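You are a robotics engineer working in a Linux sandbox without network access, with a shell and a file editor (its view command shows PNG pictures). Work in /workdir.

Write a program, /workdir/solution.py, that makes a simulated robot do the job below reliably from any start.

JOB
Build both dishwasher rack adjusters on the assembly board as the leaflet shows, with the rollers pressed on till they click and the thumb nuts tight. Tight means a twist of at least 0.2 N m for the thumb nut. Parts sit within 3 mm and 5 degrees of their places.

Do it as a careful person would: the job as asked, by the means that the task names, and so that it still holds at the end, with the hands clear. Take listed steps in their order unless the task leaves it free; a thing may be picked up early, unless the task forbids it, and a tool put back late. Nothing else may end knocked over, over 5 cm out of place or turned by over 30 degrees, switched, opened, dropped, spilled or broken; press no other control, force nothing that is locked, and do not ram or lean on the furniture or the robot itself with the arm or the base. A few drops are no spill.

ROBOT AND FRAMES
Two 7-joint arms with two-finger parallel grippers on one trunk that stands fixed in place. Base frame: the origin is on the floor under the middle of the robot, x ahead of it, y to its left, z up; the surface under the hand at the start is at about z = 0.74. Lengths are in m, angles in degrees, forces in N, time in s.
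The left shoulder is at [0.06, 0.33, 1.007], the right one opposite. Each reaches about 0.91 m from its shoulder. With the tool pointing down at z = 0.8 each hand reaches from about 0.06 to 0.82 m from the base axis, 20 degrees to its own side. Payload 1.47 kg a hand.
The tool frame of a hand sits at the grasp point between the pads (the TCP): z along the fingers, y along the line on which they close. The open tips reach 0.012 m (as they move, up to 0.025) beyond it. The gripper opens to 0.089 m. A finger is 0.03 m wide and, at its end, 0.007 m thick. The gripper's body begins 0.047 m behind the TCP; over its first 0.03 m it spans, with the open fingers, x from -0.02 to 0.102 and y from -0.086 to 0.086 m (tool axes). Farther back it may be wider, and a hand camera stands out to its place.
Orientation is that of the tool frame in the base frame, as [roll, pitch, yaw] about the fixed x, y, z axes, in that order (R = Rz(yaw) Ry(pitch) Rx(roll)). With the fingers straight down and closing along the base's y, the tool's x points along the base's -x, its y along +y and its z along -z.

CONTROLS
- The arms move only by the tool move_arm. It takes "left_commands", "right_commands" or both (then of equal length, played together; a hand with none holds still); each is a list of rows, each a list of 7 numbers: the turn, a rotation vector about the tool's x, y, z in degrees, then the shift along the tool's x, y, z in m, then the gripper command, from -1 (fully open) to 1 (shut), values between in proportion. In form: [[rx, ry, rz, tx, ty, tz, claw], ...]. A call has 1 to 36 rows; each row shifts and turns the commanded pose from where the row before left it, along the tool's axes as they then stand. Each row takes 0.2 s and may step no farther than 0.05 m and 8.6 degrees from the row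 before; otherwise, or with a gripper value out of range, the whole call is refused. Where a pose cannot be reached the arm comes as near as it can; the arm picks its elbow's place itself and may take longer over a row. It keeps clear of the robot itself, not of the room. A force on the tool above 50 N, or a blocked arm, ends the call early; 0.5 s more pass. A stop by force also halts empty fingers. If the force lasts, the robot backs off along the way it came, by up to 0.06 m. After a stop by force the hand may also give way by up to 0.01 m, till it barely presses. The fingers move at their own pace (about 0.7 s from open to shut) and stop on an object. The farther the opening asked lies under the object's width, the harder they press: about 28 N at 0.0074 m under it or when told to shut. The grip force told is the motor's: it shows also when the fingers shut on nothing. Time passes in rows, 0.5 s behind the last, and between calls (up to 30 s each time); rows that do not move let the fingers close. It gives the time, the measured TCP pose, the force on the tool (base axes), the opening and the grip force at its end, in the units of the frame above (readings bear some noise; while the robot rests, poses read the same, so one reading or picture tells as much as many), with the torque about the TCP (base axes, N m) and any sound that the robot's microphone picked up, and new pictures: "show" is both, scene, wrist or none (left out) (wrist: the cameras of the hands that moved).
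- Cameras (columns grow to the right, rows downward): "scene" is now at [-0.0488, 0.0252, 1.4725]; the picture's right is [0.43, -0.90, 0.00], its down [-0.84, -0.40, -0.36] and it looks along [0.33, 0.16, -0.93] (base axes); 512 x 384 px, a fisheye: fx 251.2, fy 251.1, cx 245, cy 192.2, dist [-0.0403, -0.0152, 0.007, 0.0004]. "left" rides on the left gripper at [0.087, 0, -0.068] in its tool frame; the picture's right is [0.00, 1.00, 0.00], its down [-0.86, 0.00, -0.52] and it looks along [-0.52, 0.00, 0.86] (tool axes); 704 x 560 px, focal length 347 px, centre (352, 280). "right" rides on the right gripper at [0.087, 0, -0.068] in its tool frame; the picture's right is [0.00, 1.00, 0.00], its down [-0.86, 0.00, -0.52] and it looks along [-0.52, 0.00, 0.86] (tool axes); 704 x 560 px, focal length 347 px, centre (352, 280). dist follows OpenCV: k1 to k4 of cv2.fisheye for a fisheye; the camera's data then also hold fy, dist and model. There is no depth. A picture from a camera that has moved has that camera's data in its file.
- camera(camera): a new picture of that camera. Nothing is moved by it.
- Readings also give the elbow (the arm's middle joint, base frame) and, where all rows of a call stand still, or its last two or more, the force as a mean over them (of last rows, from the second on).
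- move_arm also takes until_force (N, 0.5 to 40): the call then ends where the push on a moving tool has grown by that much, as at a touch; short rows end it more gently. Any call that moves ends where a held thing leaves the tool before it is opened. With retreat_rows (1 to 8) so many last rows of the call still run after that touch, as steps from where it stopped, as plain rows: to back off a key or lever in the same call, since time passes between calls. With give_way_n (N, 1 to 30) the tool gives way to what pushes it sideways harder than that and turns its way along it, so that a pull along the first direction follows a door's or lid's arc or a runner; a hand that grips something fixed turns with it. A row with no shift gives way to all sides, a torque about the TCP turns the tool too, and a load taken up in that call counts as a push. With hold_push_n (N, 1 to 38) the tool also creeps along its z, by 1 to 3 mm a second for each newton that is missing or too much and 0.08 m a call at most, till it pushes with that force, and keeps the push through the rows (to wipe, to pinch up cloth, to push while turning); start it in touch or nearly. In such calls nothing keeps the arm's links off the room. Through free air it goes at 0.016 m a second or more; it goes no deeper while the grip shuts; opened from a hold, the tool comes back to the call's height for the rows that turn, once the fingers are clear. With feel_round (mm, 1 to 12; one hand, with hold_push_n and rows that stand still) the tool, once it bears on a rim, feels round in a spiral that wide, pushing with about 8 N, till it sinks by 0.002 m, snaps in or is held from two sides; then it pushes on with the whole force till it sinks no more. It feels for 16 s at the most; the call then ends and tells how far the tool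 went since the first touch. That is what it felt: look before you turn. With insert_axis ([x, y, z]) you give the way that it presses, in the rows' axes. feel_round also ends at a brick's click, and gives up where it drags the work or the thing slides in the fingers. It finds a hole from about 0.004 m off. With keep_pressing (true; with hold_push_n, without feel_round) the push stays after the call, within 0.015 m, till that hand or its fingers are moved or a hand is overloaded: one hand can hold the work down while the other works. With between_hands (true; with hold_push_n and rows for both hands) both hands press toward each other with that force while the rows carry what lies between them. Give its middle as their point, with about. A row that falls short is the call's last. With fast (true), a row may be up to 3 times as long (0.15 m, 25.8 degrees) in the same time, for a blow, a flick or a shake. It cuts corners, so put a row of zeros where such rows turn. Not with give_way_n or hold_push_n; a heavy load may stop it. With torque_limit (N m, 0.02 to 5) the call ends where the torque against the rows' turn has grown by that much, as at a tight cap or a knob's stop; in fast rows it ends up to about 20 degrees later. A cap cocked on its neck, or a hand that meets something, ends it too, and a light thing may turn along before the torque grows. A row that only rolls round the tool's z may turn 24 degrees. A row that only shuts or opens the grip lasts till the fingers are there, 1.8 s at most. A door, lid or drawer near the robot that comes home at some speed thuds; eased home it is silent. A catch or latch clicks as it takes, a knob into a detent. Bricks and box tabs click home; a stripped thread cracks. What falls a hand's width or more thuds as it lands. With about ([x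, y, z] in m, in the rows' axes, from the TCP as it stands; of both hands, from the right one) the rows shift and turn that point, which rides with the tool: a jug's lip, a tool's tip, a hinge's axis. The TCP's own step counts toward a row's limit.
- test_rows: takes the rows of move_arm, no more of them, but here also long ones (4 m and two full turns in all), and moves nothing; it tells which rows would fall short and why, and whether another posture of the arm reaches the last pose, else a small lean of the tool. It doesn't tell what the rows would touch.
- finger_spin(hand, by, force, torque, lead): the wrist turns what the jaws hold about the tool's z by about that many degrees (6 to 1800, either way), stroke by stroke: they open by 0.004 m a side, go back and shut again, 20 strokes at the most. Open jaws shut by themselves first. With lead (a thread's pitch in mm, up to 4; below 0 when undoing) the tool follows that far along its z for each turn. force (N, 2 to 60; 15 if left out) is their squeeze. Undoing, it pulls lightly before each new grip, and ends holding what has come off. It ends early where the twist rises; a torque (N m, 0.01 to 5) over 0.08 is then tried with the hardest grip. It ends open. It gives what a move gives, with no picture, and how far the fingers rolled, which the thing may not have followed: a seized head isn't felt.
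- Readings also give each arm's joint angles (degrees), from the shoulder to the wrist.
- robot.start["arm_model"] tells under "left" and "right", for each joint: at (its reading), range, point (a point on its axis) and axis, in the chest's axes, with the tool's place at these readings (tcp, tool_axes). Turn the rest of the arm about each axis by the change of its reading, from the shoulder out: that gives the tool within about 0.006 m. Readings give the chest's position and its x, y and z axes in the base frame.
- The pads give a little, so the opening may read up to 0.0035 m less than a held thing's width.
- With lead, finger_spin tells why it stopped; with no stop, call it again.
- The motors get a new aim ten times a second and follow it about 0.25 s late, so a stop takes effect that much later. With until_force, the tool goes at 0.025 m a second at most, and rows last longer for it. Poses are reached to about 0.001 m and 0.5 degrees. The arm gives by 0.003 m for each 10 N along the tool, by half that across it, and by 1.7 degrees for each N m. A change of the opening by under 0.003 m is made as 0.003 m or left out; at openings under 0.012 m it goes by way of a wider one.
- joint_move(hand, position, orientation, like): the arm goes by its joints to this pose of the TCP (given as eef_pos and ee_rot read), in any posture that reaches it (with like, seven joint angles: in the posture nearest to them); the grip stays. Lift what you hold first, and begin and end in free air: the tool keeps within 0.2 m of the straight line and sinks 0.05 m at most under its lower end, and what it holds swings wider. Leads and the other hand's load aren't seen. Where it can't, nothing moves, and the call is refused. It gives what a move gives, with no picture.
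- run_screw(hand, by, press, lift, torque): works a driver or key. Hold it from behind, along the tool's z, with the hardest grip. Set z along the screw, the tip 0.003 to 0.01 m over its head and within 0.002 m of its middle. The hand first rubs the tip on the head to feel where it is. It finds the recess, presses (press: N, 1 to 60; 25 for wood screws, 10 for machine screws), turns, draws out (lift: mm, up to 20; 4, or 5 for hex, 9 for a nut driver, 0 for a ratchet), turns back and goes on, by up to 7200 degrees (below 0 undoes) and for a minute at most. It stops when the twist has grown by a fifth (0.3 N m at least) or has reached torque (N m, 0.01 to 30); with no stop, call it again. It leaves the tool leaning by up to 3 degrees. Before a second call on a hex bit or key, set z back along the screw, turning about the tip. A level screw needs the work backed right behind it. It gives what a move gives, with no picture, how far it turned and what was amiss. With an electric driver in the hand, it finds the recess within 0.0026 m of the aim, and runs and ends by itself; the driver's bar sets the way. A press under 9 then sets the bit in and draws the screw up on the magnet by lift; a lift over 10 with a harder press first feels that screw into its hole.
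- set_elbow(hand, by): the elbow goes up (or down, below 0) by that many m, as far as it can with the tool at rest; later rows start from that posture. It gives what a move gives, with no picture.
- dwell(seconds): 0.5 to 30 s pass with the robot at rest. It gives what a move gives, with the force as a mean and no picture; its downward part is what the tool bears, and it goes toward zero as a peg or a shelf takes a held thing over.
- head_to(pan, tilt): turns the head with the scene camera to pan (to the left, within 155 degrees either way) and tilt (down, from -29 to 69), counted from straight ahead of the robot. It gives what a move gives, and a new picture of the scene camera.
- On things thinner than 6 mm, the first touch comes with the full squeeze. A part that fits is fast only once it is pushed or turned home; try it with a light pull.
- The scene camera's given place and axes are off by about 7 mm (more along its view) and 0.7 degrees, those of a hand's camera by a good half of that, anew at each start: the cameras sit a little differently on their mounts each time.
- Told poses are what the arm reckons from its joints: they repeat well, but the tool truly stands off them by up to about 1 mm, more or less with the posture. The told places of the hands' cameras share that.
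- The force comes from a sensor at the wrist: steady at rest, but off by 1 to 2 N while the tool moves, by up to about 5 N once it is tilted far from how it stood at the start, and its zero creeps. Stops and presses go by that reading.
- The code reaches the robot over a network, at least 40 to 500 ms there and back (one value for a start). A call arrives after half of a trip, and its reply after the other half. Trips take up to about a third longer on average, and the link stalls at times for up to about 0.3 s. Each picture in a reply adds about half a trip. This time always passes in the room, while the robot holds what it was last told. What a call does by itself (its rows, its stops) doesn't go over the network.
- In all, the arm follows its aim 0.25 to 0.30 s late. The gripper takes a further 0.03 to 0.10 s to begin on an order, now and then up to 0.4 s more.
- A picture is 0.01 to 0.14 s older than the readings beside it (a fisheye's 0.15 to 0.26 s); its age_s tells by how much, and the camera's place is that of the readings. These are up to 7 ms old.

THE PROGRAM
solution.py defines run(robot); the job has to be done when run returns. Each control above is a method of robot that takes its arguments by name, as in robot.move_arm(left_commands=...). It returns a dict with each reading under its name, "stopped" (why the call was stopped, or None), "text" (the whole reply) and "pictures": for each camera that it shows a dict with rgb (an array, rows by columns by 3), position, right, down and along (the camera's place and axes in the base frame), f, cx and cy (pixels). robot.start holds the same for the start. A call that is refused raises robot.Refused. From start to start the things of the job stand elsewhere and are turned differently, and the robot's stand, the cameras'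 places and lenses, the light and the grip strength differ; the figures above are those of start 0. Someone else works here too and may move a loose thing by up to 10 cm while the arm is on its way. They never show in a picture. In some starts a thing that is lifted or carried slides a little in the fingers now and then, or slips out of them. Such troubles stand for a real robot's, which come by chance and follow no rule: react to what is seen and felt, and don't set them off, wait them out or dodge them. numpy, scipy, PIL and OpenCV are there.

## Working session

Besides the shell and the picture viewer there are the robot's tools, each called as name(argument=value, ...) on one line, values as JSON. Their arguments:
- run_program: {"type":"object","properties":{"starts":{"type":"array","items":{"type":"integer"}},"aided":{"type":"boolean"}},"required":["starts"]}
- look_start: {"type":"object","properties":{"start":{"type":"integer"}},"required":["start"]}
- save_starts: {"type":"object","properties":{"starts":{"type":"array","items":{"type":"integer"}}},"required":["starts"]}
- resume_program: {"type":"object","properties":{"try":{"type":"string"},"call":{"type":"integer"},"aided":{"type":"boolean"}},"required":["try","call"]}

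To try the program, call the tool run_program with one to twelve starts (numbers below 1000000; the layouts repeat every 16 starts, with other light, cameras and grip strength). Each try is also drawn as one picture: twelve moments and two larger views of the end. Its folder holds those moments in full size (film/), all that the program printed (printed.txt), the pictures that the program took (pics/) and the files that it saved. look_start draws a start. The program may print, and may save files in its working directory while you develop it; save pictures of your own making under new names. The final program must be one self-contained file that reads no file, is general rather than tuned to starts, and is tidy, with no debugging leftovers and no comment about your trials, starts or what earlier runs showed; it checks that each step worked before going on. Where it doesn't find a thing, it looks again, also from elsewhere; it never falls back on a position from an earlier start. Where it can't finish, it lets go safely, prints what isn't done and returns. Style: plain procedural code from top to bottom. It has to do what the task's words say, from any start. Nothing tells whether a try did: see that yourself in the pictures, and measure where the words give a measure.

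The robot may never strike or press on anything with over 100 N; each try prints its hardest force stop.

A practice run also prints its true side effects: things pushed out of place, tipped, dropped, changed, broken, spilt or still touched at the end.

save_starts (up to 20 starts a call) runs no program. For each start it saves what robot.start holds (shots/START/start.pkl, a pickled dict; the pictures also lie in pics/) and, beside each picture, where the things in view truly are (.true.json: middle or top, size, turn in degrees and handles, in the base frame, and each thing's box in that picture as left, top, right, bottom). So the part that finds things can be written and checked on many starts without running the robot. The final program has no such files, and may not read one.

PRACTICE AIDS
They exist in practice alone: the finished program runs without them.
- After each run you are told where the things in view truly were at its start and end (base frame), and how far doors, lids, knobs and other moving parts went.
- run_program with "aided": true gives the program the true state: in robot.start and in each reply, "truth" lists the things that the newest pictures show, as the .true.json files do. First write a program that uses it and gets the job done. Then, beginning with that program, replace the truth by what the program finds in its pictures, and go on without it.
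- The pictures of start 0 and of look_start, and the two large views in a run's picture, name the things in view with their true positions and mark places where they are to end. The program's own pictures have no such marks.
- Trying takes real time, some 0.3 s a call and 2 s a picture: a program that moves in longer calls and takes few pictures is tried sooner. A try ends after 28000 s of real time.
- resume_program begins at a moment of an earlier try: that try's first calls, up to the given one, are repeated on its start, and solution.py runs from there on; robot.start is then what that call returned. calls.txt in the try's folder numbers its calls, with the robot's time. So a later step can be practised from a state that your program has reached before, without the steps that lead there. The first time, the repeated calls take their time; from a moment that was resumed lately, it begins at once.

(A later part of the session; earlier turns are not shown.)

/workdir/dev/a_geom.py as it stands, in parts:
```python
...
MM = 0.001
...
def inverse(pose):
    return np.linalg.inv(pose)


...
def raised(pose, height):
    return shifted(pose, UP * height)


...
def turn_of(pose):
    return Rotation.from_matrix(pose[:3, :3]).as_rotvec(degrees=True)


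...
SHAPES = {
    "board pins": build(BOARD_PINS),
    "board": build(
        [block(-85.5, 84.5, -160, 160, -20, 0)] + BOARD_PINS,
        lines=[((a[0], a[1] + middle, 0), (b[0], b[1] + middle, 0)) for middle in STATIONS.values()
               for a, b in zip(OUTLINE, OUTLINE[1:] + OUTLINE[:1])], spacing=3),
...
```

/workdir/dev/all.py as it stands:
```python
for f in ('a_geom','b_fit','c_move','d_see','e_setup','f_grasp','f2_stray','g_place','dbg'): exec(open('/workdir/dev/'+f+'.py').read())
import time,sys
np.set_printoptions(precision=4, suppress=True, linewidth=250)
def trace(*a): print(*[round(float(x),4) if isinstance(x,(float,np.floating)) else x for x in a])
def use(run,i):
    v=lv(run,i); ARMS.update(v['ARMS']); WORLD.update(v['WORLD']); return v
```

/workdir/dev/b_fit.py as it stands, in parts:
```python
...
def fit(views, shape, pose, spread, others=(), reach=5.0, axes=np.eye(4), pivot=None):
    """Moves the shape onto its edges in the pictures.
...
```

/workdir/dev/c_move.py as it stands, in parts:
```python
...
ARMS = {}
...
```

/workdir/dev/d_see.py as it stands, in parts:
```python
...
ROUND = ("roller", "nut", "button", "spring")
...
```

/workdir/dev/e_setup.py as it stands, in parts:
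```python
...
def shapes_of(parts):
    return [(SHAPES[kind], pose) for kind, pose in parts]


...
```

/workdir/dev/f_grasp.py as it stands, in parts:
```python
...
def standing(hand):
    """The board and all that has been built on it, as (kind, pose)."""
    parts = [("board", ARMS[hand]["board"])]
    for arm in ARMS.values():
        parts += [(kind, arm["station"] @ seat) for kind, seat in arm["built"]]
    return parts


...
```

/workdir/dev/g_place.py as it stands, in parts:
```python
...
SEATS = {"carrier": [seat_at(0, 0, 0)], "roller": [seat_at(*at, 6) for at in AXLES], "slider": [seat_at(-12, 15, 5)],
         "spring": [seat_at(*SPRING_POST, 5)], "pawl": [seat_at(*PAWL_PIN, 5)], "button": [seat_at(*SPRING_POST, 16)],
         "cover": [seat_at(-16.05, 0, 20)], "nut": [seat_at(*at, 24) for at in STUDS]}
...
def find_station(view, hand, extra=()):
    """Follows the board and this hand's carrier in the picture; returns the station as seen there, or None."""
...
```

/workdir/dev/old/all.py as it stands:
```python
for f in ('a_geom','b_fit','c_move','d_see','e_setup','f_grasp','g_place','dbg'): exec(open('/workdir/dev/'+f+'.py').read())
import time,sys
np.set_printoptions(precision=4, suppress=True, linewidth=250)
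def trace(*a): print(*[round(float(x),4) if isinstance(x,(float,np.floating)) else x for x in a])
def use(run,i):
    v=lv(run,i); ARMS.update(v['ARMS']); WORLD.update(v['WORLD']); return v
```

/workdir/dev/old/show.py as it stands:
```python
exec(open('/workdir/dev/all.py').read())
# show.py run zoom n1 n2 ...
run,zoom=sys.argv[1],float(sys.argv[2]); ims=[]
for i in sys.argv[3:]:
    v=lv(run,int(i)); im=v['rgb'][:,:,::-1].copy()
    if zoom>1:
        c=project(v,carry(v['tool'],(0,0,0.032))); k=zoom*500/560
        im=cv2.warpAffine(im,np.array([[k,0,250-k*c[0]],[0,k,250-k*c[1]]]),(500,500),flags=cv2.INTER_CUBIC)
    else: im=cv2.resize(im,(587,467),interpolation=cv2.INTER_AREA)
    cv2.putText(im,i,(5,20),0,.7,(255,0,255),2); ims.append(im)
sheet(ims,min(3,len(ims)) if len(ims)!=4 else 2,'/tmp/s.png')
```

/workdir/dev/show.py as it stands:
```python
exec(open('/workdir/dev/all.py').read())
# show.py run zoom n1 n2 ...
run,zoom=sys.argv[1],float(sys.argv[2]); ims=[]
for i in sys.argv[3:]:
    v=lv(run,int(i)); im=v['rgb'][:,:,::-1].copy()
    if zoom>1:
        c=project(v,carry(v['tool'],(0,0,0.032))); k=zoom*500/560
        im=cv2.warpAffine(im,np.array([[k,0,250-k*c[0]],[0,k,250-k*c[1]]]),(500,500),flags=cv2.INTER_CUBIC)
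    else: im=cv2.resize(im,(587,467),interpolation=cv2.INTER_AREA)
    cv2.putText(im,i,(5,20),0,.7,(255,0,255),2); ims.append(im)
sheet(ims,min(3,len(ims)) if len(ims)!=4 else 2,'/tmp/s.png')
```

```bash
cd /workdir/runs; python ../dev/st.py 026; grep "## \|!!" 026_*/trace.txt | grep -v snap | cut -c1-200
```

```text
026_start51 [0.34, 0.3, 0.23, 0.26, 0.3] sq [0.5, 1.4, 1.2]
026_start61 [0.29, 0.26, 0.31, 0.31] sq [3.5, 1.0, 1.4, 0.2]
026_start62 [0.28, 0.27, 0.24, 0.27, 0.28] sq [3.2, 0.5, 4.2, 0.4]
026_start63 [0.25, 0.26, 0.34, 0.29] sq [3.0, 0.6, 2.9, 0.7]
026_start64 [0.23, 0.26, 0.26, 0.25, 0.28] sq [1.8, 1.6, 1.7, 3.6, 0.6]
026_start65 [0.31, 0.27, 0.28, 0.28] sq [4.7, 2.0, 1.2, 3.3, 0.6]
026_start66 [0.25, 0.38, 0.3, 0.4] sq [0.9, 2.1, 0.9]
026_start68 [0.31, 0.33, 0.3, 0.31] sq [3.6, 1.2, 1.0, 1.8, 0.5]
026_start69 [0.34, 0.27, 0.29, 0.28] sq [4.2, 0.3, 2.9, 0.6]
026_start70 [0.38, 0.31, 0.28, 0.29] sq [2.7, 0.7, 0.1]
026_start71 [0.34, 0.31, 0.34, 0.32] sq [3.2, 2.0, 0.9, 2.9, 0.6]
026_start72 [0.27, 0.35, 0.36, 0.28] sq [1.3, 0.8, 3.9, 0.5]
carrier down z -0.58 -0.045000000000000005 0.7436 lowers {1: 19, 2: 5} shut [10.6 10.7 10.8 10.9]
   held sup0 [0.71 0.75 0.84] sup [0.71 0.83 0.87] moved [0.07 0.11 0.13]
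   placed sup 0.7749 col 0.896 min [-0.53 -0.63 -0.21 -0.34 -0.13 -0.34] max [0.42 0.73 0.58 0.57 0.26 0.35]
roller down z 1.06 1.57 2.14 lowers {2: 20, 1: 27, 3: 1} shut [29.9 29.9 30.  30.1]
   held sup0 [0.73 0.78 0.85] sup [0.59 0.67 0.79] moved [0.05 0.07 0.28]
slider down z -0.42 -0.045 1.25 lowers {1: 18, 3: 2, 2: 4} shut [18.2 18.3 18.4 18.5]
   held sup0 [0.78 0.81 0.85] sup [0.57 0.77 0.86] moved [0.04 0.14 0.24]
   placed sup 0.8923 col 0.685 min [-0.71 -0.51 -1.01 -0.04 -0.34 -0.4 ] max [0.57 0.75 0.32 0.57 0.2  0.46]
spring down z 10.31 11.66 12.08 lowers {1: 23, 2: 1} shut [11.1  11.41 12.   12.2 ]
   held sup0 [0.53 0.58 0.75] sup [0.6  0.65 0.75] moved [0.05 0.13 0.35]
   placed sup 0.6496 col 0.6789 min [-0.85 -0.85 -0.84 -0.16 -0.05 -0.  ] max [ 0.62  1.    0.82  0.15  0.18 -0.  ]
pawl down z 7.81 8.36 9.29 lowers {2: 15, 1: 8, 3: 1} shut [13.9 13.9 14.  30. ]
   held sup0 [0.36 0.52 0.63] sup [0.51 0.61 0.68] moved [0.07 0.15 0.16]
   placed sup 0.5409 col 0.4587 min [-0.7  -0.36 -0.45 -0.41 -0.43 -3.04] max [0.61 0.26 0.57 0.3  0.44 3.82]
button down z -0.8151 -0.015 0.64 lowers {1: 21, 2: 2, 3: 1} shut [14.7 14.7 14.8 14.9]
   held sup0 [0.26 0.33 0.42] sup [0.2  0.3  0.46] moved [0.12 0.21 0.41]
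   placed sup 0.5333 col 0.9571 min [-0.67 -0.51 -1.14 -0.24 -0.08  0.  ] max [0.46 0.64 0.44 0.22 0.17 0.  ]
cover down z -0.51 0.0 0.723 lowers {1: 23, 2: 1} shut [11.9 11.9 12.  12.2]
   held sup0 [0.67 0.72 0.8 ] sup [0.54 0.72 0.8 ] moved [0.12 0.21 0.24]
   placed sup 0.8307 col 0.8308 min [-0.71 -0.88 -0.23 -0.35 -0.05 -0.26] max [0.78 0.83 1.08 0.62 0.63 0.58]
nut down z 5.47 6.404999999999999 7.71 lowers {1: 47, 2: 1} shut [25.5  25.87 26.   26.1 ]
   held sup0 [0.63 0.7  0.78] sup [0.54 0.59 0.69] moved [0.05 0.08 0.14]
026_start51/trace.txt:387s c214 p42 ## slid 0.8851 [-1.55 0.02 -2.91] [0.07 5.33 0.44]
026_start51/trace.txt:387s c214 p42 ## not in slider 0.0185 False
026_start51/trace.txt:405s c222 p42 ## restock slider
026_start51/trace.txt:708s c384 p77 !! move_arm stopped in row 6 (left hand): the torque grew by the amount asked; the commanded pose is now the measured one []
026_start51/trace.txt:852s c450 p88 !! move_arm stopped in row 4 (left hand): the torque grew by the amount asked; the commanded pose is now the measured one []
026_start51/trace.txt:1020s c558 p109 ## slid 0.8836 [0.06 0.09 -4.55] [0.11 1.12 0.02]
026_start51/trace.txt:1020s c558 p109 ## not in cover 0.0121 False
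026_start51/trace.txt:1036s c566 p109 ## restock cover
026_start51/trace.txt:1231s c652 p128 !! move_arm stopped in row 5 (right hand): the torque grew by the amount asked; the commanded pose is now the measured one []
026_start51/trace.txt:1384s c725 p140 !! move_arm stopped in row 3 (right hand): the torque grew by the amount asked; the commanded pose is now the measured one []
026_start61/trace.txt:632s c334 p69 !! move_arm stopped in row 6 (left hand): the torque grew by the amount asked; the commanded pose is now the measured one []
026_start61/trace.txt:784s c401 p80 !! move_arm stopped in row 4 (left hand): the torque grew by the amount asked; the commanded pose is now the measured one []
026_start61/trace.txt:1039s c553 p103 ## not in cover 0.0119 False
026_start61/trace.txt:1053s c561 p103 ## restock cover
026_start61/trace.txt:1254s c647 p122 !! move_arm stopped in row 6 (right hand): the torque grew by the amount asked; the commanded pose is now the measured one []
026_start61/trace.txt:1404s c710 p133 !! move_arm stopped in row 3 (right hand): the torque grew by the amount asked; the commanded pose is now the measured one []
026_start62/trace.txt:608s c332 p71 !! move_arm stopped in row 8 (left hand): the torque grew by the amount asked; the commanded pose is now the measured one []
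026_start62/trace.txt:757s c398 p82 !! move_arm stopped in row 3 (left hand): the torque grew by the amount asked; the commanded pose is now the measured one []
026_start62/trace.txt:1074s c573 p114 !! move_arm stopped in row 12 (right hand): the torque grew by the amount asked; the commanded pose is now the measured one []
026_start62/trace.txt:1236s c648 p125 !! move_arm stopped in row 13 (right hand): the torque grew by the amount asked; the commanded pose is now the measured one []
026_start63/trace.txt:614s c326 p68 !! move_arm stopped in row 4 (left hand): the torque grew by the amount asked; the commanded pose is now the measured one []
026_start63/trace.txt:764s c393 p79 !! move_arm stopped in row 4 (left hand): the torque grew by the amount asked; the commanded pose is now the measured one []
026_start63/trace.txt:1121s c591 p115 !! move_arm stopped in row 4 (right hand): the torque grew by the amount asked; the commanded pose is now the measured one []
026_start63/trace.txt:1267s c655 p126 !! move_arm stopped in row 3 (right hand): the torque grew by the amount asked; the commanded pose is now the measured one []
026_start64/trace.txt:570s c332 p70 !! move_arm stopped in row 4 (left hand): the torque grew by the amount asked; the commanded pose is now the measured one []
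026_start64/trace.txt:717s c406 p82 !! move_arm stopped in row 4 (left hand): the torque grew by the amount asked; the commanded pose is now the measured one []
026_start64/trace.txt:1047s c606 p117 !! move_arm stopped in row 11 (right hand): the torque grew by the amount asked; the commanded pose is now the measured one []
026_start64/trace.txt:1178s c667 p127 !! move_arm stopped in row 13 (right hand): the torque grew by the amount asked; the commanded pose is now the measured one []
026_start65/trace.txt:236s c133 p32 ## not arrived 0.008315 [-48.8, 14.0, 62.8, 119.2, -21.1, 45.4, 26.2]
026_start65/trace.txt:608s c352 p73 !! move_arm stopped in row 4 (left hand): the torque grew by the amount asked; the commanded pose is now the measured one []
026_start65/trace.txt:750s c416 p85 !! move_arm stopped in row 6 (left hand): the torque grew by the amount asked; the commanded pose is now the measured one []
026_start65/trace.txt:1062s c596 p119 !! move_arm stopped in row 10 (right hand): the torque grew by the amount asked; the commanded pose is now the measured one []
026_start65/trace.txt:1195s c656 p129 !! move_arm stopped in row 12 (right hand): the torque grew by the amount asked; the commanded pose is now the measured one []
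026_start66/trace.txt:576s c327 p69 !! move_arm stopped in row 9 (left hand): the torque grew by the amount asked; the commanded pose is now the measured one []
026_start66/trace.txt:605s c347 p71 ## restock nut
026_start66/trace.txt:752s c411 p85 !! move_arm stopped in row 3 (left hand): the torque grew by the amount asked; the commanded pose is now the measured one []
026_start66/trace.txt:1064s c588 p118 !! move_arm stopped in row 6 (right hand): the torque grew by the amount asked; the commanded pose is now the measured one []
026_start66/trace.txt:1204s c652 p129 !! move_arm stopped in row 4 (right hand): the torque grew by the amount asked; the commanded pose is now the measured one []
026_start68/trace.txt:640s c332 p69 !! move_arm stopped in row 7 (left hand): the torque grew by the amount asked; the commanded pose is now the measured one []
026_start68/trace.txt:793s c397 p80 !! move_arm stopped in row 3 (left hand): the torque grew by the amount asked; the commanded pose is now the measured one []
026_start68/trace.txt:1137s c575 p115 !! move_arm stopped in row 5 (right hand): the torque grew by the amount asked; the commanded pose is now the measured one []
026_start68/trace.txt:1291s c640 p125 !! move_arm stopped in row 13 (right hand): the torque grew by the amount asked; the commanded pose is now the measured one []
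026_start69/trace.txt:678s c345 p72 !! move_arm stopped in row 8 (left hand): the torque grew by the amount asked; the commanded pose is now the measured one []
026_start69/trace.txt:825s c406 p83 !! move_arm stopped in row 3 (left hand): the torque grew by the amount asked; the commanded pose is now the measured one []
026_start69/trace.txt:1180s c589 p118 !! move_arm stopped in row 5 (right hand): the torque grew by the amount asked; the commanded pose is now the measured one []
026_start69/trace.txt:1330s c654 p129 !! move_arm stopped in row 4 (right hand): the torque grew by the amount asked; the commanded pose is now the measured one []
026_start70/trace.txt:535s c325 p69 !! move_arm stopped in row 6 (left hand): the torque grew by the amount asked; the commanded pose is now the measured one []
026_start70/trace.txt:669s c391 p80 !! move_arm stopped in row 3 (left hand): the torque grew by the amount asked; the commanded pose is now the measured one []
026_start70/trace.txt:962s c571 p114 !! move_arm stopped in row 6 (right hand): the torque grew by the amount asked; the commanded pose is now the measured one []
026_start70/trace.txt:1095s c635 p125 !! move_arm stopped in row 3 (right hand): the torque grew by the amount asked; the commanded pose is now the measured one []
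026_start71/trace.txt:642s c323 p68 !! move_arm stopped in row 3 (left hand): the torque grew by the amount asked; the commanded pose is now the measured one []
026_start71/trace.txt:794s c386 p79 !! move_arm stopped in row 4 (left hand): the torque grew by the amount asked; the commanded pose is now the measured one []
026_start71/trace.txt:868s c435 p87 ## restock pawl
026_start71/trace.txt:1281s c630 p127 !! move_arm stopped in row 7 (right hand): the torque grew by the amount asked; the commanded pose is now the measured one []
026_start71/trace.txt:1436s c693 p138 !! move_arm stopped in row 3 (right hand): the torque grew by the amount asked; the commanded pose is now the measured one []
026_start72/trace.txt:554s c325 p68 !! move_arm stopped in row 4 (left hand): the torque grew by the amount asked; the commanded pose is now the measured one []
026_start72/trace.txt:583s c346 p70 ## restock nut
026_start72/trace.txt:725s c408 p84 !! move_arm stopped in row 4 (left hand): the torque grew by the amount asked; the commanded pose is now the measured one []
026_start72/trace.txt:1040s c600 p119 !! move_arm stopped in row 10 (right hand): the torque grew by the amount asked; the commanded pose is now the measured one []
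026_start72/trace.txt:1178s c667 p130 !! move_arm stopped in row 4 (right hand): the torque grew by the amount asked; the commanded pose is now the measured one []
```

View /workdir/runs/026_start71/film.png

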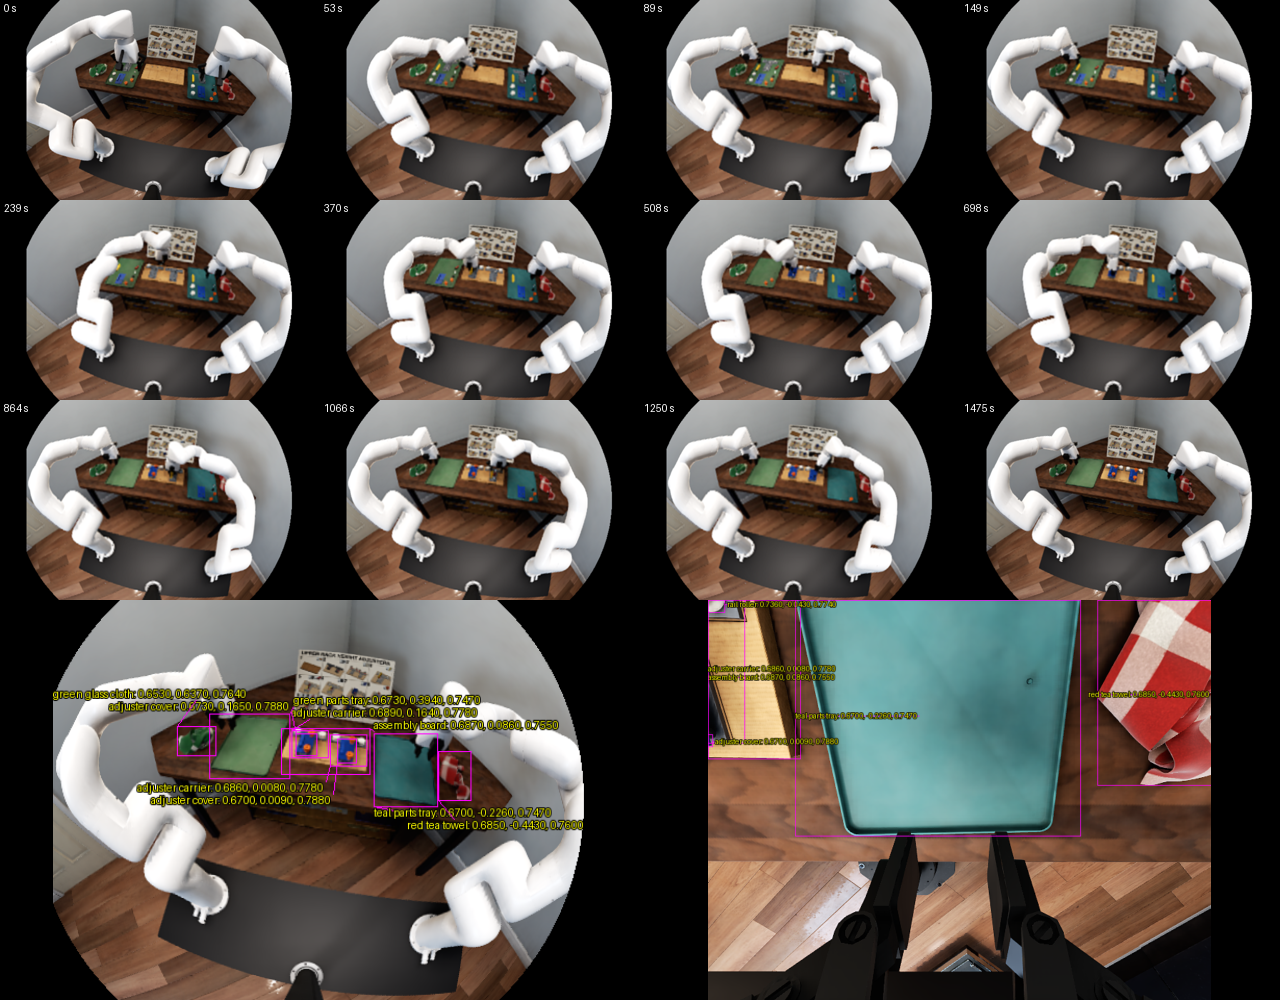

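```bash
cd /workdir/runs; grep "placed pawl" 026_*/trace.txt | cut -c5-130; echo; grep "placed pawl" 024_*/trace.txt | awk '{print $NF}' | tr '\n' ' '; echo; grep -B14 -A1 "## not in cover" 026_start61/trace.txt | cut -c1-200;  grep -B6 -A8 "## restock nut" 026_start66/trace.txt 026_start72/trace.txt -h | grep -v candidate | cut -c1-200
```

```text
start51/trace.txt:519s c292 p58 placed pawl 0.8889 0.6342 [-0.33 0.17 0.05] [-0.11 -0.17 -1.03]
start51/trace.txt:943s c510 p98 placed pawl 0.9371 0.6604 [-0.51 -0.06 0.09] [-0.4141 -0.3448 -0.7483]
start61/trace.txt:434s c238 p50 placed pawl 0.8889 0.6746 [-0.14 0.26 0.15] [0.03 -0.09 0.25]
start61/trace.txt:881s c464 p91 placed pawl 0.5409 0.4587 [0.61 -0.05 -0.17] [0.26 0.44 1.55]
start62/trace.txt:404s c231 p50 placed pawl 0.9024 0.6617 [-0.44 -0.36 0.23] [0.3033 -0.1382 0.9487]
start62/trace.txt:864s c470 p93 placed pawl 0.9245 0.6532 [-0.39 -0.03 -0.02] [-0.08 -0.24 -0.61]
start63/trace.txt:430s c239 p50 placed pawl 0.9503 0.6631 [-0.26 -0.22 0.02] [0.09 -0.12 -1.49]
start63/trace.txt:869s c463 p90 placed pawl 0.9371 0.6621 [-0.70 0.06 0.16] [-0.25 -0.32 -0.31]
start64/trace.txt:385s c235 p50 placed pawl 0.9018 0.6793 [-0.24 0.17 0.29] [-0.02 0.08 -2.04]
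start64/trace.txt:834s c492 p94 placed pawl 0.9221 0.6509 [-0.49 0.22 -0.35] [-0.27 -0.43 -1.24]
start65/trace.txt:396s c238 p50 placed pawl 0.9114 0.7429 [-0.43 0.02 -0.31] [0.08 -0.17 0.28]
start65/trace.txt:850s c488 p97 placed pawl 0.8782 0.6407 [-0.55 -0.01 -0.32] [-0.09 -0.21 -0.46]
start66/trace.txt:390s c234 p50 placed pawl 0.9359 0.6732 [-0.03 0.17 0.11] [-0.05 0.11 -0.28]
start66/trace.txt:846s c475 p95 placed pawl 0.9119 0.637 [-0.38 -0.01 -0.45] [-0.33 -0.26 -2.46]
start68/trace.txt:441s c240 p50 placed pawl 0.8627 0.6646 [0.09 -0.20 -0.09] [-0.03 0.19 -2.23]
start68/trace.txt:896s c464 p92 placed pawl 0.9286 0.6531 [-0.47 0.04 -0.05] [-0.33 -0.28 -1.01]
start69/trace.txt:454s c240 p50 placed pawl 0.9333 0.676 [-0.39 0.21 0.31] [-0.09 -0.21 -3.04]
start69/trace.txt:932s c473 p94 placed pawl 0.962 0.6734 [-0.45 0.03 -0.26] [-0.13 -0.40 0.66]
start70/trace.txt:362s c232 p50 placed pawl 0.9308 0.6664 [-0.37 -0.04 -0.11] [0.05 -0.15 -2.83]
start70/trace.txt:756s c459 p91 placed pawl 0.9756 0.6382 [-0.47 -0.18 0.27] [-0.41 -0.28 -0.55]
start71/trace.txt:446s c235 p50 placed pawl 0.8821 0.673 [-0.26 0.02 0.57] [0.19 0.10 3.82]
start71/trace.txt:1031s c512 p103 placed pawl 0.9371 0.6599 [-0.40 0.06 -0.20] [-0.27 -0.41 -0.41]
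start72/trace.txt:383s c237 p50 placed pawl 0.9276 0.6714 [-0.05 0.06 0.01] [0.04 0.00 -1.26]
start72/trace.txt:817s c477 p95 placed pawl 0.9695 0.6517 [-0.33 -0.14 0.16] [-0.27 -0.33 -1.03]

0.44] 0.7925] -2.44] -0.9789] -1.41] -0.18] -0.33] -1.44] -1.53] 2.01] -1.61] -1.93] -0.17] -0.8609] -0.60] 0.46] 0.48] -0.40] -0.7797] -0.59] -0.53] 0.03] -0.17] 2.18] 
985s c524 p102 lower True [0.53 0.62 4.89] [-0.40 -0.60 0.50] []
990s c527 p102 lower False [0.53 0.62 4.19] [-2.30 -0.70 5.10] []
994s c529 p102 lower False [0.33 0.62 4.09] [-2.60 -2.10 5.30] []
999s c532 p103   held cover 0.775 0.825 0.1474 [-0.37 -0.46 -0.15]
999s c532 p103   board 0.9282 [0.23 -0.25 0.04] 0.02755
999s c532 p103   station 0.9354 0.85 [0.15 -0.06 0.02] [-0.14 -0.38 0.10] 0.07051
1001s c533 p103   steer [0.49 0.51 -0.61] [0.04 0.06 0.24]
1002s c534 p103   steer [-0.61 0.21 -0.01] [0.04 0.06 -0.16]
1006s c535 p103 lower True [0.11 0.29 6.91] [0.10 -0.60 0.20] []
1011s c538 p103 lower True [0.51 0.29 6.81] [0.20 -0.70 0.20] []
1016s c541 p103 lower True [0.51 -0.41 6.61] [0.00 -0.50 -0.10] []
1022s c544 p103 lower True [0.61 -0.71 6.61] [0.00 -0.60 0.50] []
1028s c547 p103 lower True [0.51 -0.01 6.61] [0.20 -0.60 0.50] []
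1033s c550 p103 lower True [0.71 0.29 6.61] [0.10 -0.60 0.50] []
1039s c553 p103 ## not in cover 0.0119 False
1039s c553 p103 release cover 0.00889 15.31 15.31 -1.852e-15 [-60.00 10.00 4.16]
578s c329 p70   station 0.6822 0.875 [0.02 -0.20 0.04] [0.60 -0.89 -0.10] 1.306
595s c342 p70 twists -0.0002711 [0.00 0.09 0.14 0.15 0.16 0.19 0.23 0.24 0.19 0.24 0.25 0.18] 27.8 [1.25 4.65 0.83]
595s c342 p70   stroke 6.089 True [1.25 4.65 0.83] 0.1798 0.026 [0.49 2.12 0.88] [5.4, 54.4, 26.0, 64.6, -22.6, 60.8, -7.5]
602s c345 p70 === begin left nut
602s c345 p70 plan nut 0 False 14.5 0 0 0 0.0358 0.0318
605s c347 p71 gone nut 0.09091
605s c347 p71 ## restock nut
609s c350 p72 examining [0.5858 0.2713 0.7599]
--
556s c327 p69   station 0.7442 0.8304 [-0.05 0.14 0.01] [-0.50 -0.16 -0.30] 1.652
574s c341 p69 twists -0.0003357 [0.00 0.08 0.10 0.12 0.17 0.17 0.15 0.11 0.11 0.17 0.23 0.23 0.27] 27.7 [0.39 -0.04 -0.01]
574s c341 p69   stroke 6.18 True [0.39 -0.04 -0.01] 0.27 0.0251 [-0.45 -0.05 0.06] [-3.8, 58.1, 36.0, 60.9, -32.3, 70.0, 5.9]
580s c344 p69 === begin left nut
580s c344 p69 plan nut 0 False 14.5 0 0 0 0.0358 0.0318
583s c346 p70 gone nut 0.08911
583s c346 p70 ## restock nut
586s c349 p71 examining [0.5993 0.3849 0.7608]
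```

```bash
cd /workdir/runs; awk '/=== begin right pawl/{f=1} /=== begin right nut/{f=0} f' 026_start61/trace.txt | grep -v "candidate\|steer" | cut -c1-170; cd ../dev; python show.py 026_start61 2.2 90 91 94 97 101 102 103 108 109
```

```text
844s c441 p87 === begin right pawl
844s c441 p87 plan pawl 1.59 False 6.5 10 -0.2695 1.296 0.024 0.02
850s c444 p88 seen pawl [0.04 0.38 0.00] 0.489
855s c447 p88 lower False [-0.03 0.43 0.39] [0.10 -0.60 -0.60] []
857s c448 p88 shut 0.014 27.6 [-0.29 -0.52 -0.26] [-35.9, 54.5, 43.0, 84.2, -45.3, 48.6, 20.0]
857s c449 p89 gripped 0.6165 [-0.01 0.24 -0.01] [-0.00 -0.00 -0.38]
864s c452 p89 hauled pawl 0.014 [0.0900 -0.5100 -0.8900]
864s c453 p90   held pawl 0.6165 0.5074 0.1616 [-0.01 0.01 0.04]
864s c453 p90   board 0.69 [0.42 0.01 0.33] -0.05538
864s c453 p90   station 0.8581 0.836 [-0.06 0.02 0.02] [-0.32 0.03 0.35] 0.08929
871s c457 p90 lower True [0.05 -0.17 4.44] [-0.10 -0.70 -0.70] []
876s c460 p90 lower False [-0.05 0.43 -0.06] [-0.30 -0.80 -0.40] []
876s c460 p90 down pawl [-0.05 0.43 8.44] [-0.30 -0.80 -0.40]
881s c464 p91   board 0.9051 [-0.34 0.10 0.18] 0.1517
881s c464 p91   station 0.8338 0.8556 [-0.07 -0.06 -0.02] [0.57 0.58 0.19] -0.1033
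881s c464 p91 placed pawl 0.5409 0.4587 [0.61 -0.05 -0.17] [0.26 0.44 1.55]
881s c464 p91 === begin right spring
881s c464 p91 plan spring 2.751 False 4 35 -60 20 0.0156 0.0236
888s c467 p92 seen spring [-0.03 0.75 0.00] -2.101e-11
893s c470 p92 lower False [0.03 -0.54 0.07] [-0.20 -0.40 -0.50] []
894s c471 p92 shut 0.0112 28.1 [-0.30 -0.32 -0.59] [-7.7, 60.9, 17.7, 63.6, -60.2, 53.7, 95.4]
894s c472 p93 gripped 0.6832 [-0.01 -0.39 -0.00] [0.00 0.00 -0.00]
902s c475 p93 hauled spring 0.0112 [0.8200 -0.5900 -0.8800]
902s c476 p94   held spring 0.6832 0.87 0.06503 [0.00 -0.02 -0.00]
902s c476 p94   board 0.7971 [-0.17 -0.74 0.04] -0.1368
902s c476 p94   station 0.7575 0.8291 [0.03 -0.10 0.04] [0.17 -0.00 0.28] -0.04443
907s c478 p94 lower False [0.03 -0.30 -0.40] [0.60 -0.50 -0.30] []
907s c478 p94 down spring [0.03 -0.30 11.10] [0.60 -0.50 -0.30]
911s c482 p95   board 0.8249 [0.25 -0.01 -0.05] -0.01244
911s c482 p95   station 0.7735 0.8524 [0.00 -0.06 0.10] [-0.23 0.05 0.41] -0.06321
911s c482 p95 placed spring 0.8699 0.9415 [-0.0490 -0.8550 0.8222] [0.03 0.04 -0.00]
911s c482 p95 === begin right button
911s c482 p95 plan button 2.969e-34 False 5 10 -1.218e-15 -1.218e-15 0.0252 0.0192
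918s c485 p96 seen button [0.73 -0.21 0.00] 5.814e-11
923s c488 p96 lower False [-0.27 -0.30 0.37] [0.00 -0.70 -1.10] []
924s c489 p96 shut 0.0148 28.1 [-0.07 -0.75 -0.47] [-48.4, 37.3, 44.4, 115.2, -44.7, 33.5, 24.8]
924s c490 p97 gripped 0.4744 [0.58 -0.52 -0.01] [-0.00 0.00 -0.00]
932s c493 p97 hauled button 0.0148 [0.11 -0.82 -0.69]
932s c494 p98   held button 0.4744 0.4805 0.2599 [-0.01 0.02 0.00]
932s c494 p98   board 0.7981 [-0.18 0.45 0.05] 0.09852
932s c494 p98   station 0.7213 0.812 [-0.01 -0.05 0.04] [0.29 0.03 0.32] 0.0435
938s c497 p98 lower False [0.23 0.16 1.24] [0.10 -0.90 1.60] []
938s c497 p98 down button [0.23 0.16 0.24] [0.10 -0.90 1.60]
943s c501 p99   board 0.8737 [0.08 0.02 -0.00] 0.02765
943s c501 p99   station 0.7486 0.848 [0.00 -0.02 0.08] [-0.04 0.08 0.34] -0.002341
943s c501 p99 placed button 0.651 0.9915 [0.09 -0.10 0.07] [0.01 0.04 0.00]
943s c501 p99 === begin right cover
943s c501 p99 plan cover 0.4241 False 5.5 15 -0.05771 1.332 0.0216 0.0236
948s c504 p100 seen cover [-0.56 0.08 0.00] 0.07916
954s c507 p100 lower False [0.33 0.23 0.19] [0.10 -0.60 0.00] []
955s c508 p100 shut 0.0119 28.4 [0.19 -0.47 -0.19] [-36.1, 28.6, 40.6, 126.7, -51.3, 22.9, 44.6]
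955s c509 p101 gripped 0.775 [0.21 -0.11 -0.00] [0.00 0.01 0.42]
962s c512 p101 hauled cover 0.0119 [-0.1900 -0.6100 -0.9200]
962s c513 p102   held cover 0.775 0.751 0.06499 [-0.01 -0.06 -0.10]
962s c513 p102   board 0.9249 [-0.13 -0.02 0.19] -0.06782
962s c513 p102   station 0.929 0.9152 [0.16 0.10 0.08] [0.17 -0.17 0.23] 0.1201
968s c515 p102 lower True [0.33 -0.28 5.79] [0.00 -0.90 0.10] []
974s c518 p102 lower True [0.03 0.82 5.09] [-0.2000 -0.8000 -0.8000] []
979s c521 p102 lower True [0.43 0.92 5.09] [0.30 -0.80 0.50] []
985s c524 p102 lower True [0.53 0.62 4.89] [-0.40 -0.60 0.50] []
990s c527 p102 lower False [0.53 0.62 4.19] [-2.30 -0.70 5.10] []
994s c529 p102 lower False [0.33 0.62 4.09] [-2.60 -2.10 5.30] []
999s c532 p103   held cover 0.775 0.825 0.1474 [-0.37 -0.46 -0.15]
999s c532 p103   board 0.9282 [0.23 -0.25 0.04] 0.02755
999s c532 p103   station 0.9354 0.85 [0.15 -0.06 0.02] [-0.14 -0.38 0.10] 0.07051
1006s c535 p103 lower True [0.11 0.29 6.91] [0.10 -0.60 0.20] []
1011s c538 p103 lower True [0.51 0.29 6.81] [0.20 -0.70 0.20] []
1016s c541 p103 lower True [0.51 -0.41 6.61] [0.00 -0.50 -0.10] []
1022s c544 p103 lower True [0.61 -0.71 6.61] [0.00 -0.60 0.50] []
1028s c547 p103 lower True [0.51 -0.01 6.61] [0.20 -0.60 0.50] []
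1033s c550 p103 lower True [0.71 0.29 6.61] [0.10 -0.60 0.50] []
1039s c553 p103 ## not in cover 0.0119 False
1039s c553 p103 release cover 0.00889 15.31 15.31 -1.852e-15 [-60.00 10.00 4.16]
1045s c556 p103 hauled cover 0.0119 [0.1000 -0.9600 -0.9100]
1049s c558 p103 lower True [0.68 0.99 13.56] [-0.50 -0.70 0.50] []
1053s c561 p103 ## restock cover
1057s c564 p104 examining [0.6108 -0.2894 0.7623]
1076s c573 p107 examined cover 3 1.704 [0.6073 -0.2894 0.7473] [0.6060 -0.2898 0.7457] 0.558 -0.5099
1076s c573 p107 plan cover 0.4242 False 5.5 15 -0.5099 1.365 0.0216 0.0236
1076s c573 p107 plan cover 0.4242 False 5.5 15 -0.5099 1.365 0.0216 0.0236
1087s c576 p108 seen cover [0.47 -0.10 0.00] 0.05952
1092s c579 p108 lower False [-0.25 0.07 0.19] [0.20 -0.70 -0.70] []
1093s c580 p108 shut 0.0119 27.9 [0.02 -0.68 -0.39] [-43.4, 37.0, 49.7, 120.2, -59.5, 31.1, 48.3]
1093s c581 p109 gripped 0.8321 [-0.38 -0.80 0.01] [-0.01 0.02 -0.28]
1100s c584 p109 hauled cover 0.0119 [-0.04 -0.47 -0.70]
1100s c585 p110   held cover 0.8321 0.8123 0.1179 [-0.04 -0.00 0.14]
1100s c585 p110   board 0.9333 [-0.16 0.27 0.09] 0.01874
1100s c585 p110   station 0.8508 0.8095 [0.25 0.11 0.04] [-0.56 -0.21 0.13] -0.4001
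1106s c587 p110 lower False [0.40 0.18 1.32] [-0.1000 -0.7000 0.8000] []
1106s c587 p110 down cover [0.40 0.18 0.32] [-0.1000 -0.7000 0.8000]
1111s c591 p111   board 0.9244 [-0.03 -0.22 -0.17] -0.01532
1111s c591 p111   station 0.766 0.75 [0.18 0.08 0.05] [-0.16 -0.01 0.03] -0.4036
1111s c591 p111 placed cover 0.9416 0.8801 [0.03 0.24 -0.12] [0.10 -0.01 -0.23]
```

View /tmp/s.png

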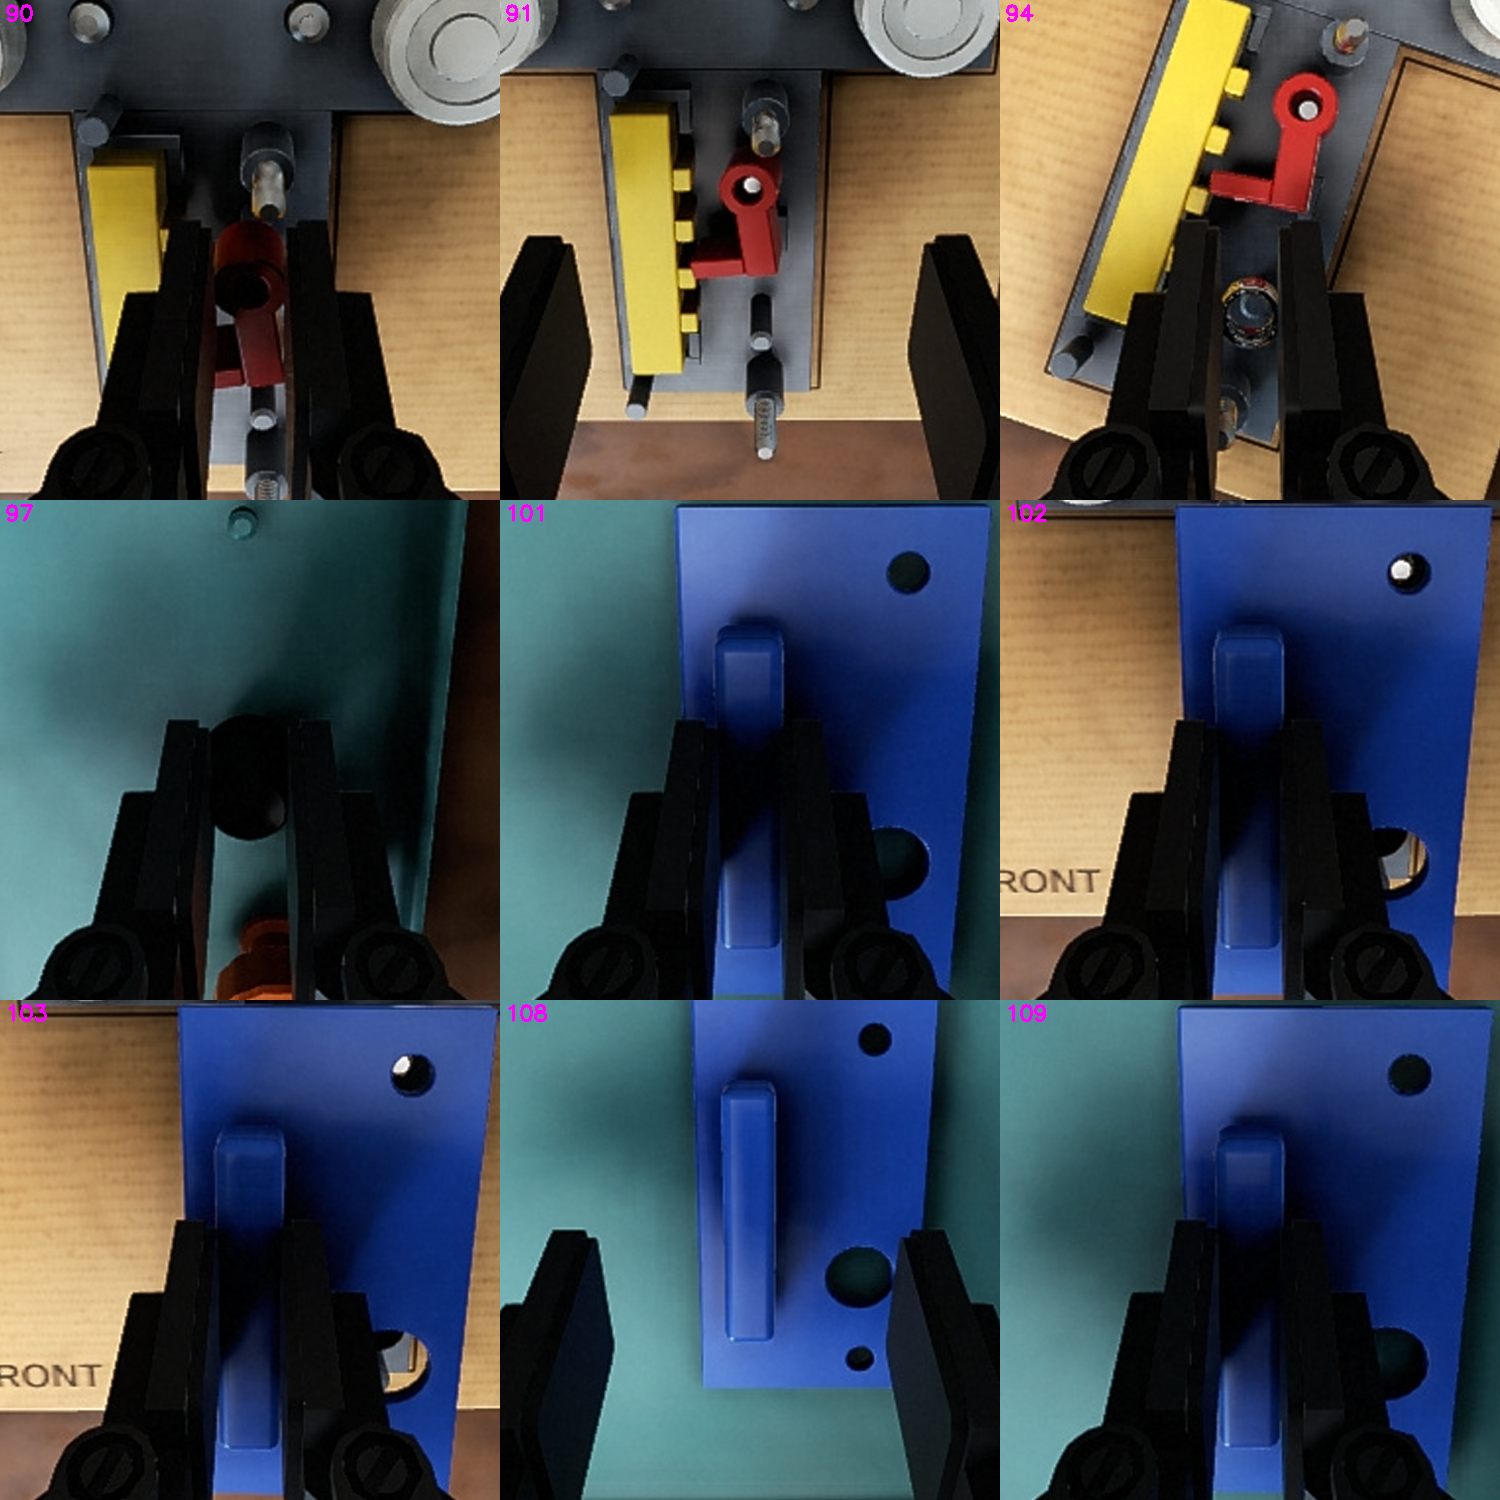

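```bash
cd /workdir/runs; grep -h '"pawl": {"at"' ../dev/old/*/f_grasp.py; for d in 024_*; do awk -v d=$d '/=== begin/{f=($0~/pawl/)} f&&/ plan /{t=$9} f&&/ lower /{l=$0} f&&/ shut /{split(l,a,/[][]/); printf "%s tilt %s [%s] shut %s | ", d, t, a[2], $5} END{print ""}' $d/trace.txt; done | cut -c1-330; grep -h "plan pawl" 026_*/trace.txt | awk '{print $9}' | sort | uniq -c
```

```text
    "pawl": {"at": (0, 0), "width": 14, "lows": (8.5,), "drop": 6.5, "entry": 14},
    "pawl": {"at": (0, 0), "width": 14, "lows": (6.5,), "drop": 8.5, "entry": 14},
024_start16 tilt 10 [0.43 -0.28 0.26] shut 0.014 | 024_start16 tilt 10 [-0.48 -0.77 0.44] shut 0.0075 | 024_start16 tilt 10 [0.24 0.08 0.54] shut 0.014 | 
024_start17 tilt 20 [-0.39 -0.02 -0.07] shut 0.014 | 024_start17 tilt 10 [-0.44 -0.15 -0.25] shut 0.014 | 
024_start18 tilt 10 [0.10 0.17 -0.11] shut 0.0141 | 024_start18 tilt 10 [0.34 0.09 -0.46] shut 0.0141 | 
024_start20 tilt 10 [-0.82 -0.38 0.31] shut 0.0141 | 024_start20 tilt 10 [0.24 0.14 0.25] shut 0.0077 | 024_start20 tilt 10 [-0.52 0.45 0.20] shut 0.0221 | 024_start20 tilt 10 [0.19 0.95 0.35] shut 0.008 | 024_start20 tilt 10 [0.24 0.03 -0.05] shut 0.0141 | 
024_start21 tilt 15 [0.82 0.22 -0.31] shut 0.014 | 024_start21 tilt 15 [-0.06 -0.03 -0.21] shut 0.014 | 024_start21 tilt 10 [0.08 -0.12 0.35] shut 0.014 | 024_start21 tilt 10 [0.05 -0.38 -0.25] shut 0.014 | 
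024_start22 tilt 10 [-0.35 -0.59 -0.15] shut 0.0139 | 024_start22 tilt 10 [0.25 -0.16 0.34] shut 0.0139 | 
024_start23 tilt 10 [0.19 0.51 -0.16] shut 0.0139 | 024_start23 tilt 25 [0.08 0.03 -0.43] shut 0.0084 | 024_start23 tilt 10 [0.61 -0.41 0.30] shut 0.0139 | 
024_start24 tilt 10 [-0.08 -0.11 0.01] shut 0.014 | 024_start24 tilt 10 [0.60 -0.30 0.45] shut 0.014 | 
024_start25 tilt 10 [0.28 -0.51 0.39] shut 0.014 | 024_start25 tilt 10 [0.32 -0.54 -0.37] shut 0.014 | 
024_start26 tilt 10 [-0.07 0.40 0.55] shut 0.014 | 024_start26 tilt 20 [-0.01 -0.56 -0.35] shut 0.014 | 
024_start27 tilt 10 [0.67 0.25 0.15] shut 0.014 | 024_start27 tilt 10 [0.20 0.03 -0.47] shut 0.014 | 
024_start28 tilt 10 [-0.15 0.25 0.46] shut 0.008 | 024_start28 tilt 10 [0.14 -0.08 0.36] shut 0.008 | 024_start28 tilt 10 [-0.27 -0.02 -0.14] shut 0.008 | 024_start28 tilt 10 [0.19 0.34 -0.54] shut 0.008 | 024_start28 tilt 10 [0.15 -0.24 -0.24] shut 0.008 | 024_start28 tilt 10 [-0.10 0.34 0.46] shut 0.008 | 024_start28 tilt 10 [
     24 10
      1 20
      2 25
      1 30
```

```bash
cd /workdir/dev; cat > /tmp/t.py <<'E'
exec(open('/workdir/dev/all.py').read())
import re,glob,collections
res=collections.defaultdict(list)
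for d in sorted(glob.glob('/workdir/runs/026_*')):
    for l in open(d+'/trace.txt'):
        w=l.split()
        if '=== begin' in l: hand=w[5]
        if w[3:4]==['placed']:
            kind=w[4]; v=use(d.split('/')[-1],int(w[2][1:])); seat=SEATS[kind][0]
            trace=lambda *a:None
            find_station(v,hand,[(SHAPES[kind],ARMS[hand]['station']@seat)])
            place=ARMS[hand]['station']@seat; others=shapes_of(standing(hand)[1:])
            r=[fit([v],SHAPES[kind],raised(place,h*MM),(1,1,2,1,1,0.01 if kind in ROUND else 4),others) for h in (0,3,6,9)]
            s=[x[1] for x in r]; b=int(np.argmax(s)); e=inverse(place)@r[b][0]
            res[kind].append((max(s[1:])-s[0],e[2,3]/MM))
            if max(s[1:])-s[0]>0.05 or kind=='pawl': print(d[-7:],w[2],kind,np.round(s,2),np.round(e[:3,3]/MM,1),np.round(turn_of(e),1))
for k in res: a=np.array(res[k]); print(k,a.max(0))
E
time python /tmp/t.py
```

```text
start51 p58 pawl [0.9  0.84 0.51 0.48] [-0.3  0.2  0. ] [-0.1 -0.1 -1.1]
start51 p98 pawl [0.94 0.89 0.89 0.38] [-0.5 -0.1  0. ] [-0.4 -0.4 -0.8]
start61 p50 pawl [0.88 0.79 0.47 0.4 ] [-0.1  0.3  0.1] [ 0.  -0.1  0.2]
start61 p91 pawl [0.53 0.6  0.6  0.59] [-0.2  1.   5.2] [0.4 0.6 5.7]
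start62 p50 pawl [0.91 0.86 0.84 0.49] [-0.5 -0.3  0.1] [ 0.3 -0.2  1.1]
start62 p93 pawl [0.91 0.86 0.85 0.41] [-0.5 -0.1 -0.1] [-0.  -0.2 -0.8]
start63 p50 pawl [0.96 0.89 0.49 0.54] [-0.3 -0.2 -0.1] [ 0.1 -0.1 -1.5]
start63 p90 pawl [0.94 0.89 0.88 0.43] [-0.7  0.1  0.1] [-0.2 -0.3 -0.3]
start64 p50 pawl [0.95 0.89 0.5  0.53] [-0.3  0.2  0.3] [ 0.   0.1 -2.2]
start64 p94 pawl [0.93 0.92 0.43 0.43] [-0.5  0.2 -0.4] [-0.2 -0.4 -1.4]
start65 p50 pawl [0.91 0.82 0.78 0.51] [-0.4  0.  -0.4] [ 0.1 -0.2  0.3]
start65 p97 pawl [0.87 0.84 0.44 0.44] [-0.5 -0.1 -0.2] [-0.1 -0.2 -0.6]
start66 p50 pawl [0.94 0.84 0.48 0.45] [-0.1  0.2  0. ] [-0.   0.  -0.3]
start66 p95 pawl [0.9  0.87 0.48 0.46] [-0.4 -0.  -0.4] [-0.3 -0.2 -2.7]
start68 p50 pawl [0.85 0.8  0.43 0.43] [ 0.1 -0.2 -0.2] [-0.   0.2 -2.4]
start68 p92 pawl [0.93 0.88 0.41 0.44] [-0.5  0.  -0. ] [-0.3 -0.3 -1.1]
start69 p50 pawl [0.94 0.88 0.86 0.46] [-0.4  0.2  0.4] [ 0.  -0.1 -3.3]
start69 p94 pawl [0.96 0.93 0.41 0.45] [-0.5  0.  -0.3] [-0.1 -0.4  0.7]
start70 p50 pawl [0.94 0.85 0.46 0.5 ] [-0.4 -0.1 -0.1] [ 0.2 -0.1 -3.4]
start70 p91 pawl [0.98 0.91 0.89 0.5 ] [-0.5 -0.2  0.3] [-0.4 -0.3 -0.5]
start71 p50 pawl [0.86 0.86 0.85 0.48] [-0.2  0.1  0.5] [0.2 0.  4.1]
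start71 p103 pawl [0.94 0.92 0.45 0.37] [-0.4  0.1 -0.2] [-0.2 -0.4 -0.5]
start72 p50 pawl [0.92 0.84 0.48 0.42] [-0.1  0.  -0. ] [ 0.  -0.  -1.4]
start72 p95 pawl [0.96 0.88 0.44 0.47] [-0.4 -0.2  0.1] [-0.3 -0.3 -1.1]
carrier [0.0072 0.5771]
slider [0.0002 0.3412]
spring [0.024  5.1908]
pawl [0.0664 5.2031]
button [0.0333 1.1447]
cover [0.0105 1.2673]
real	1m29.900s
user	1m28.978s
sys	0m0.510s
```

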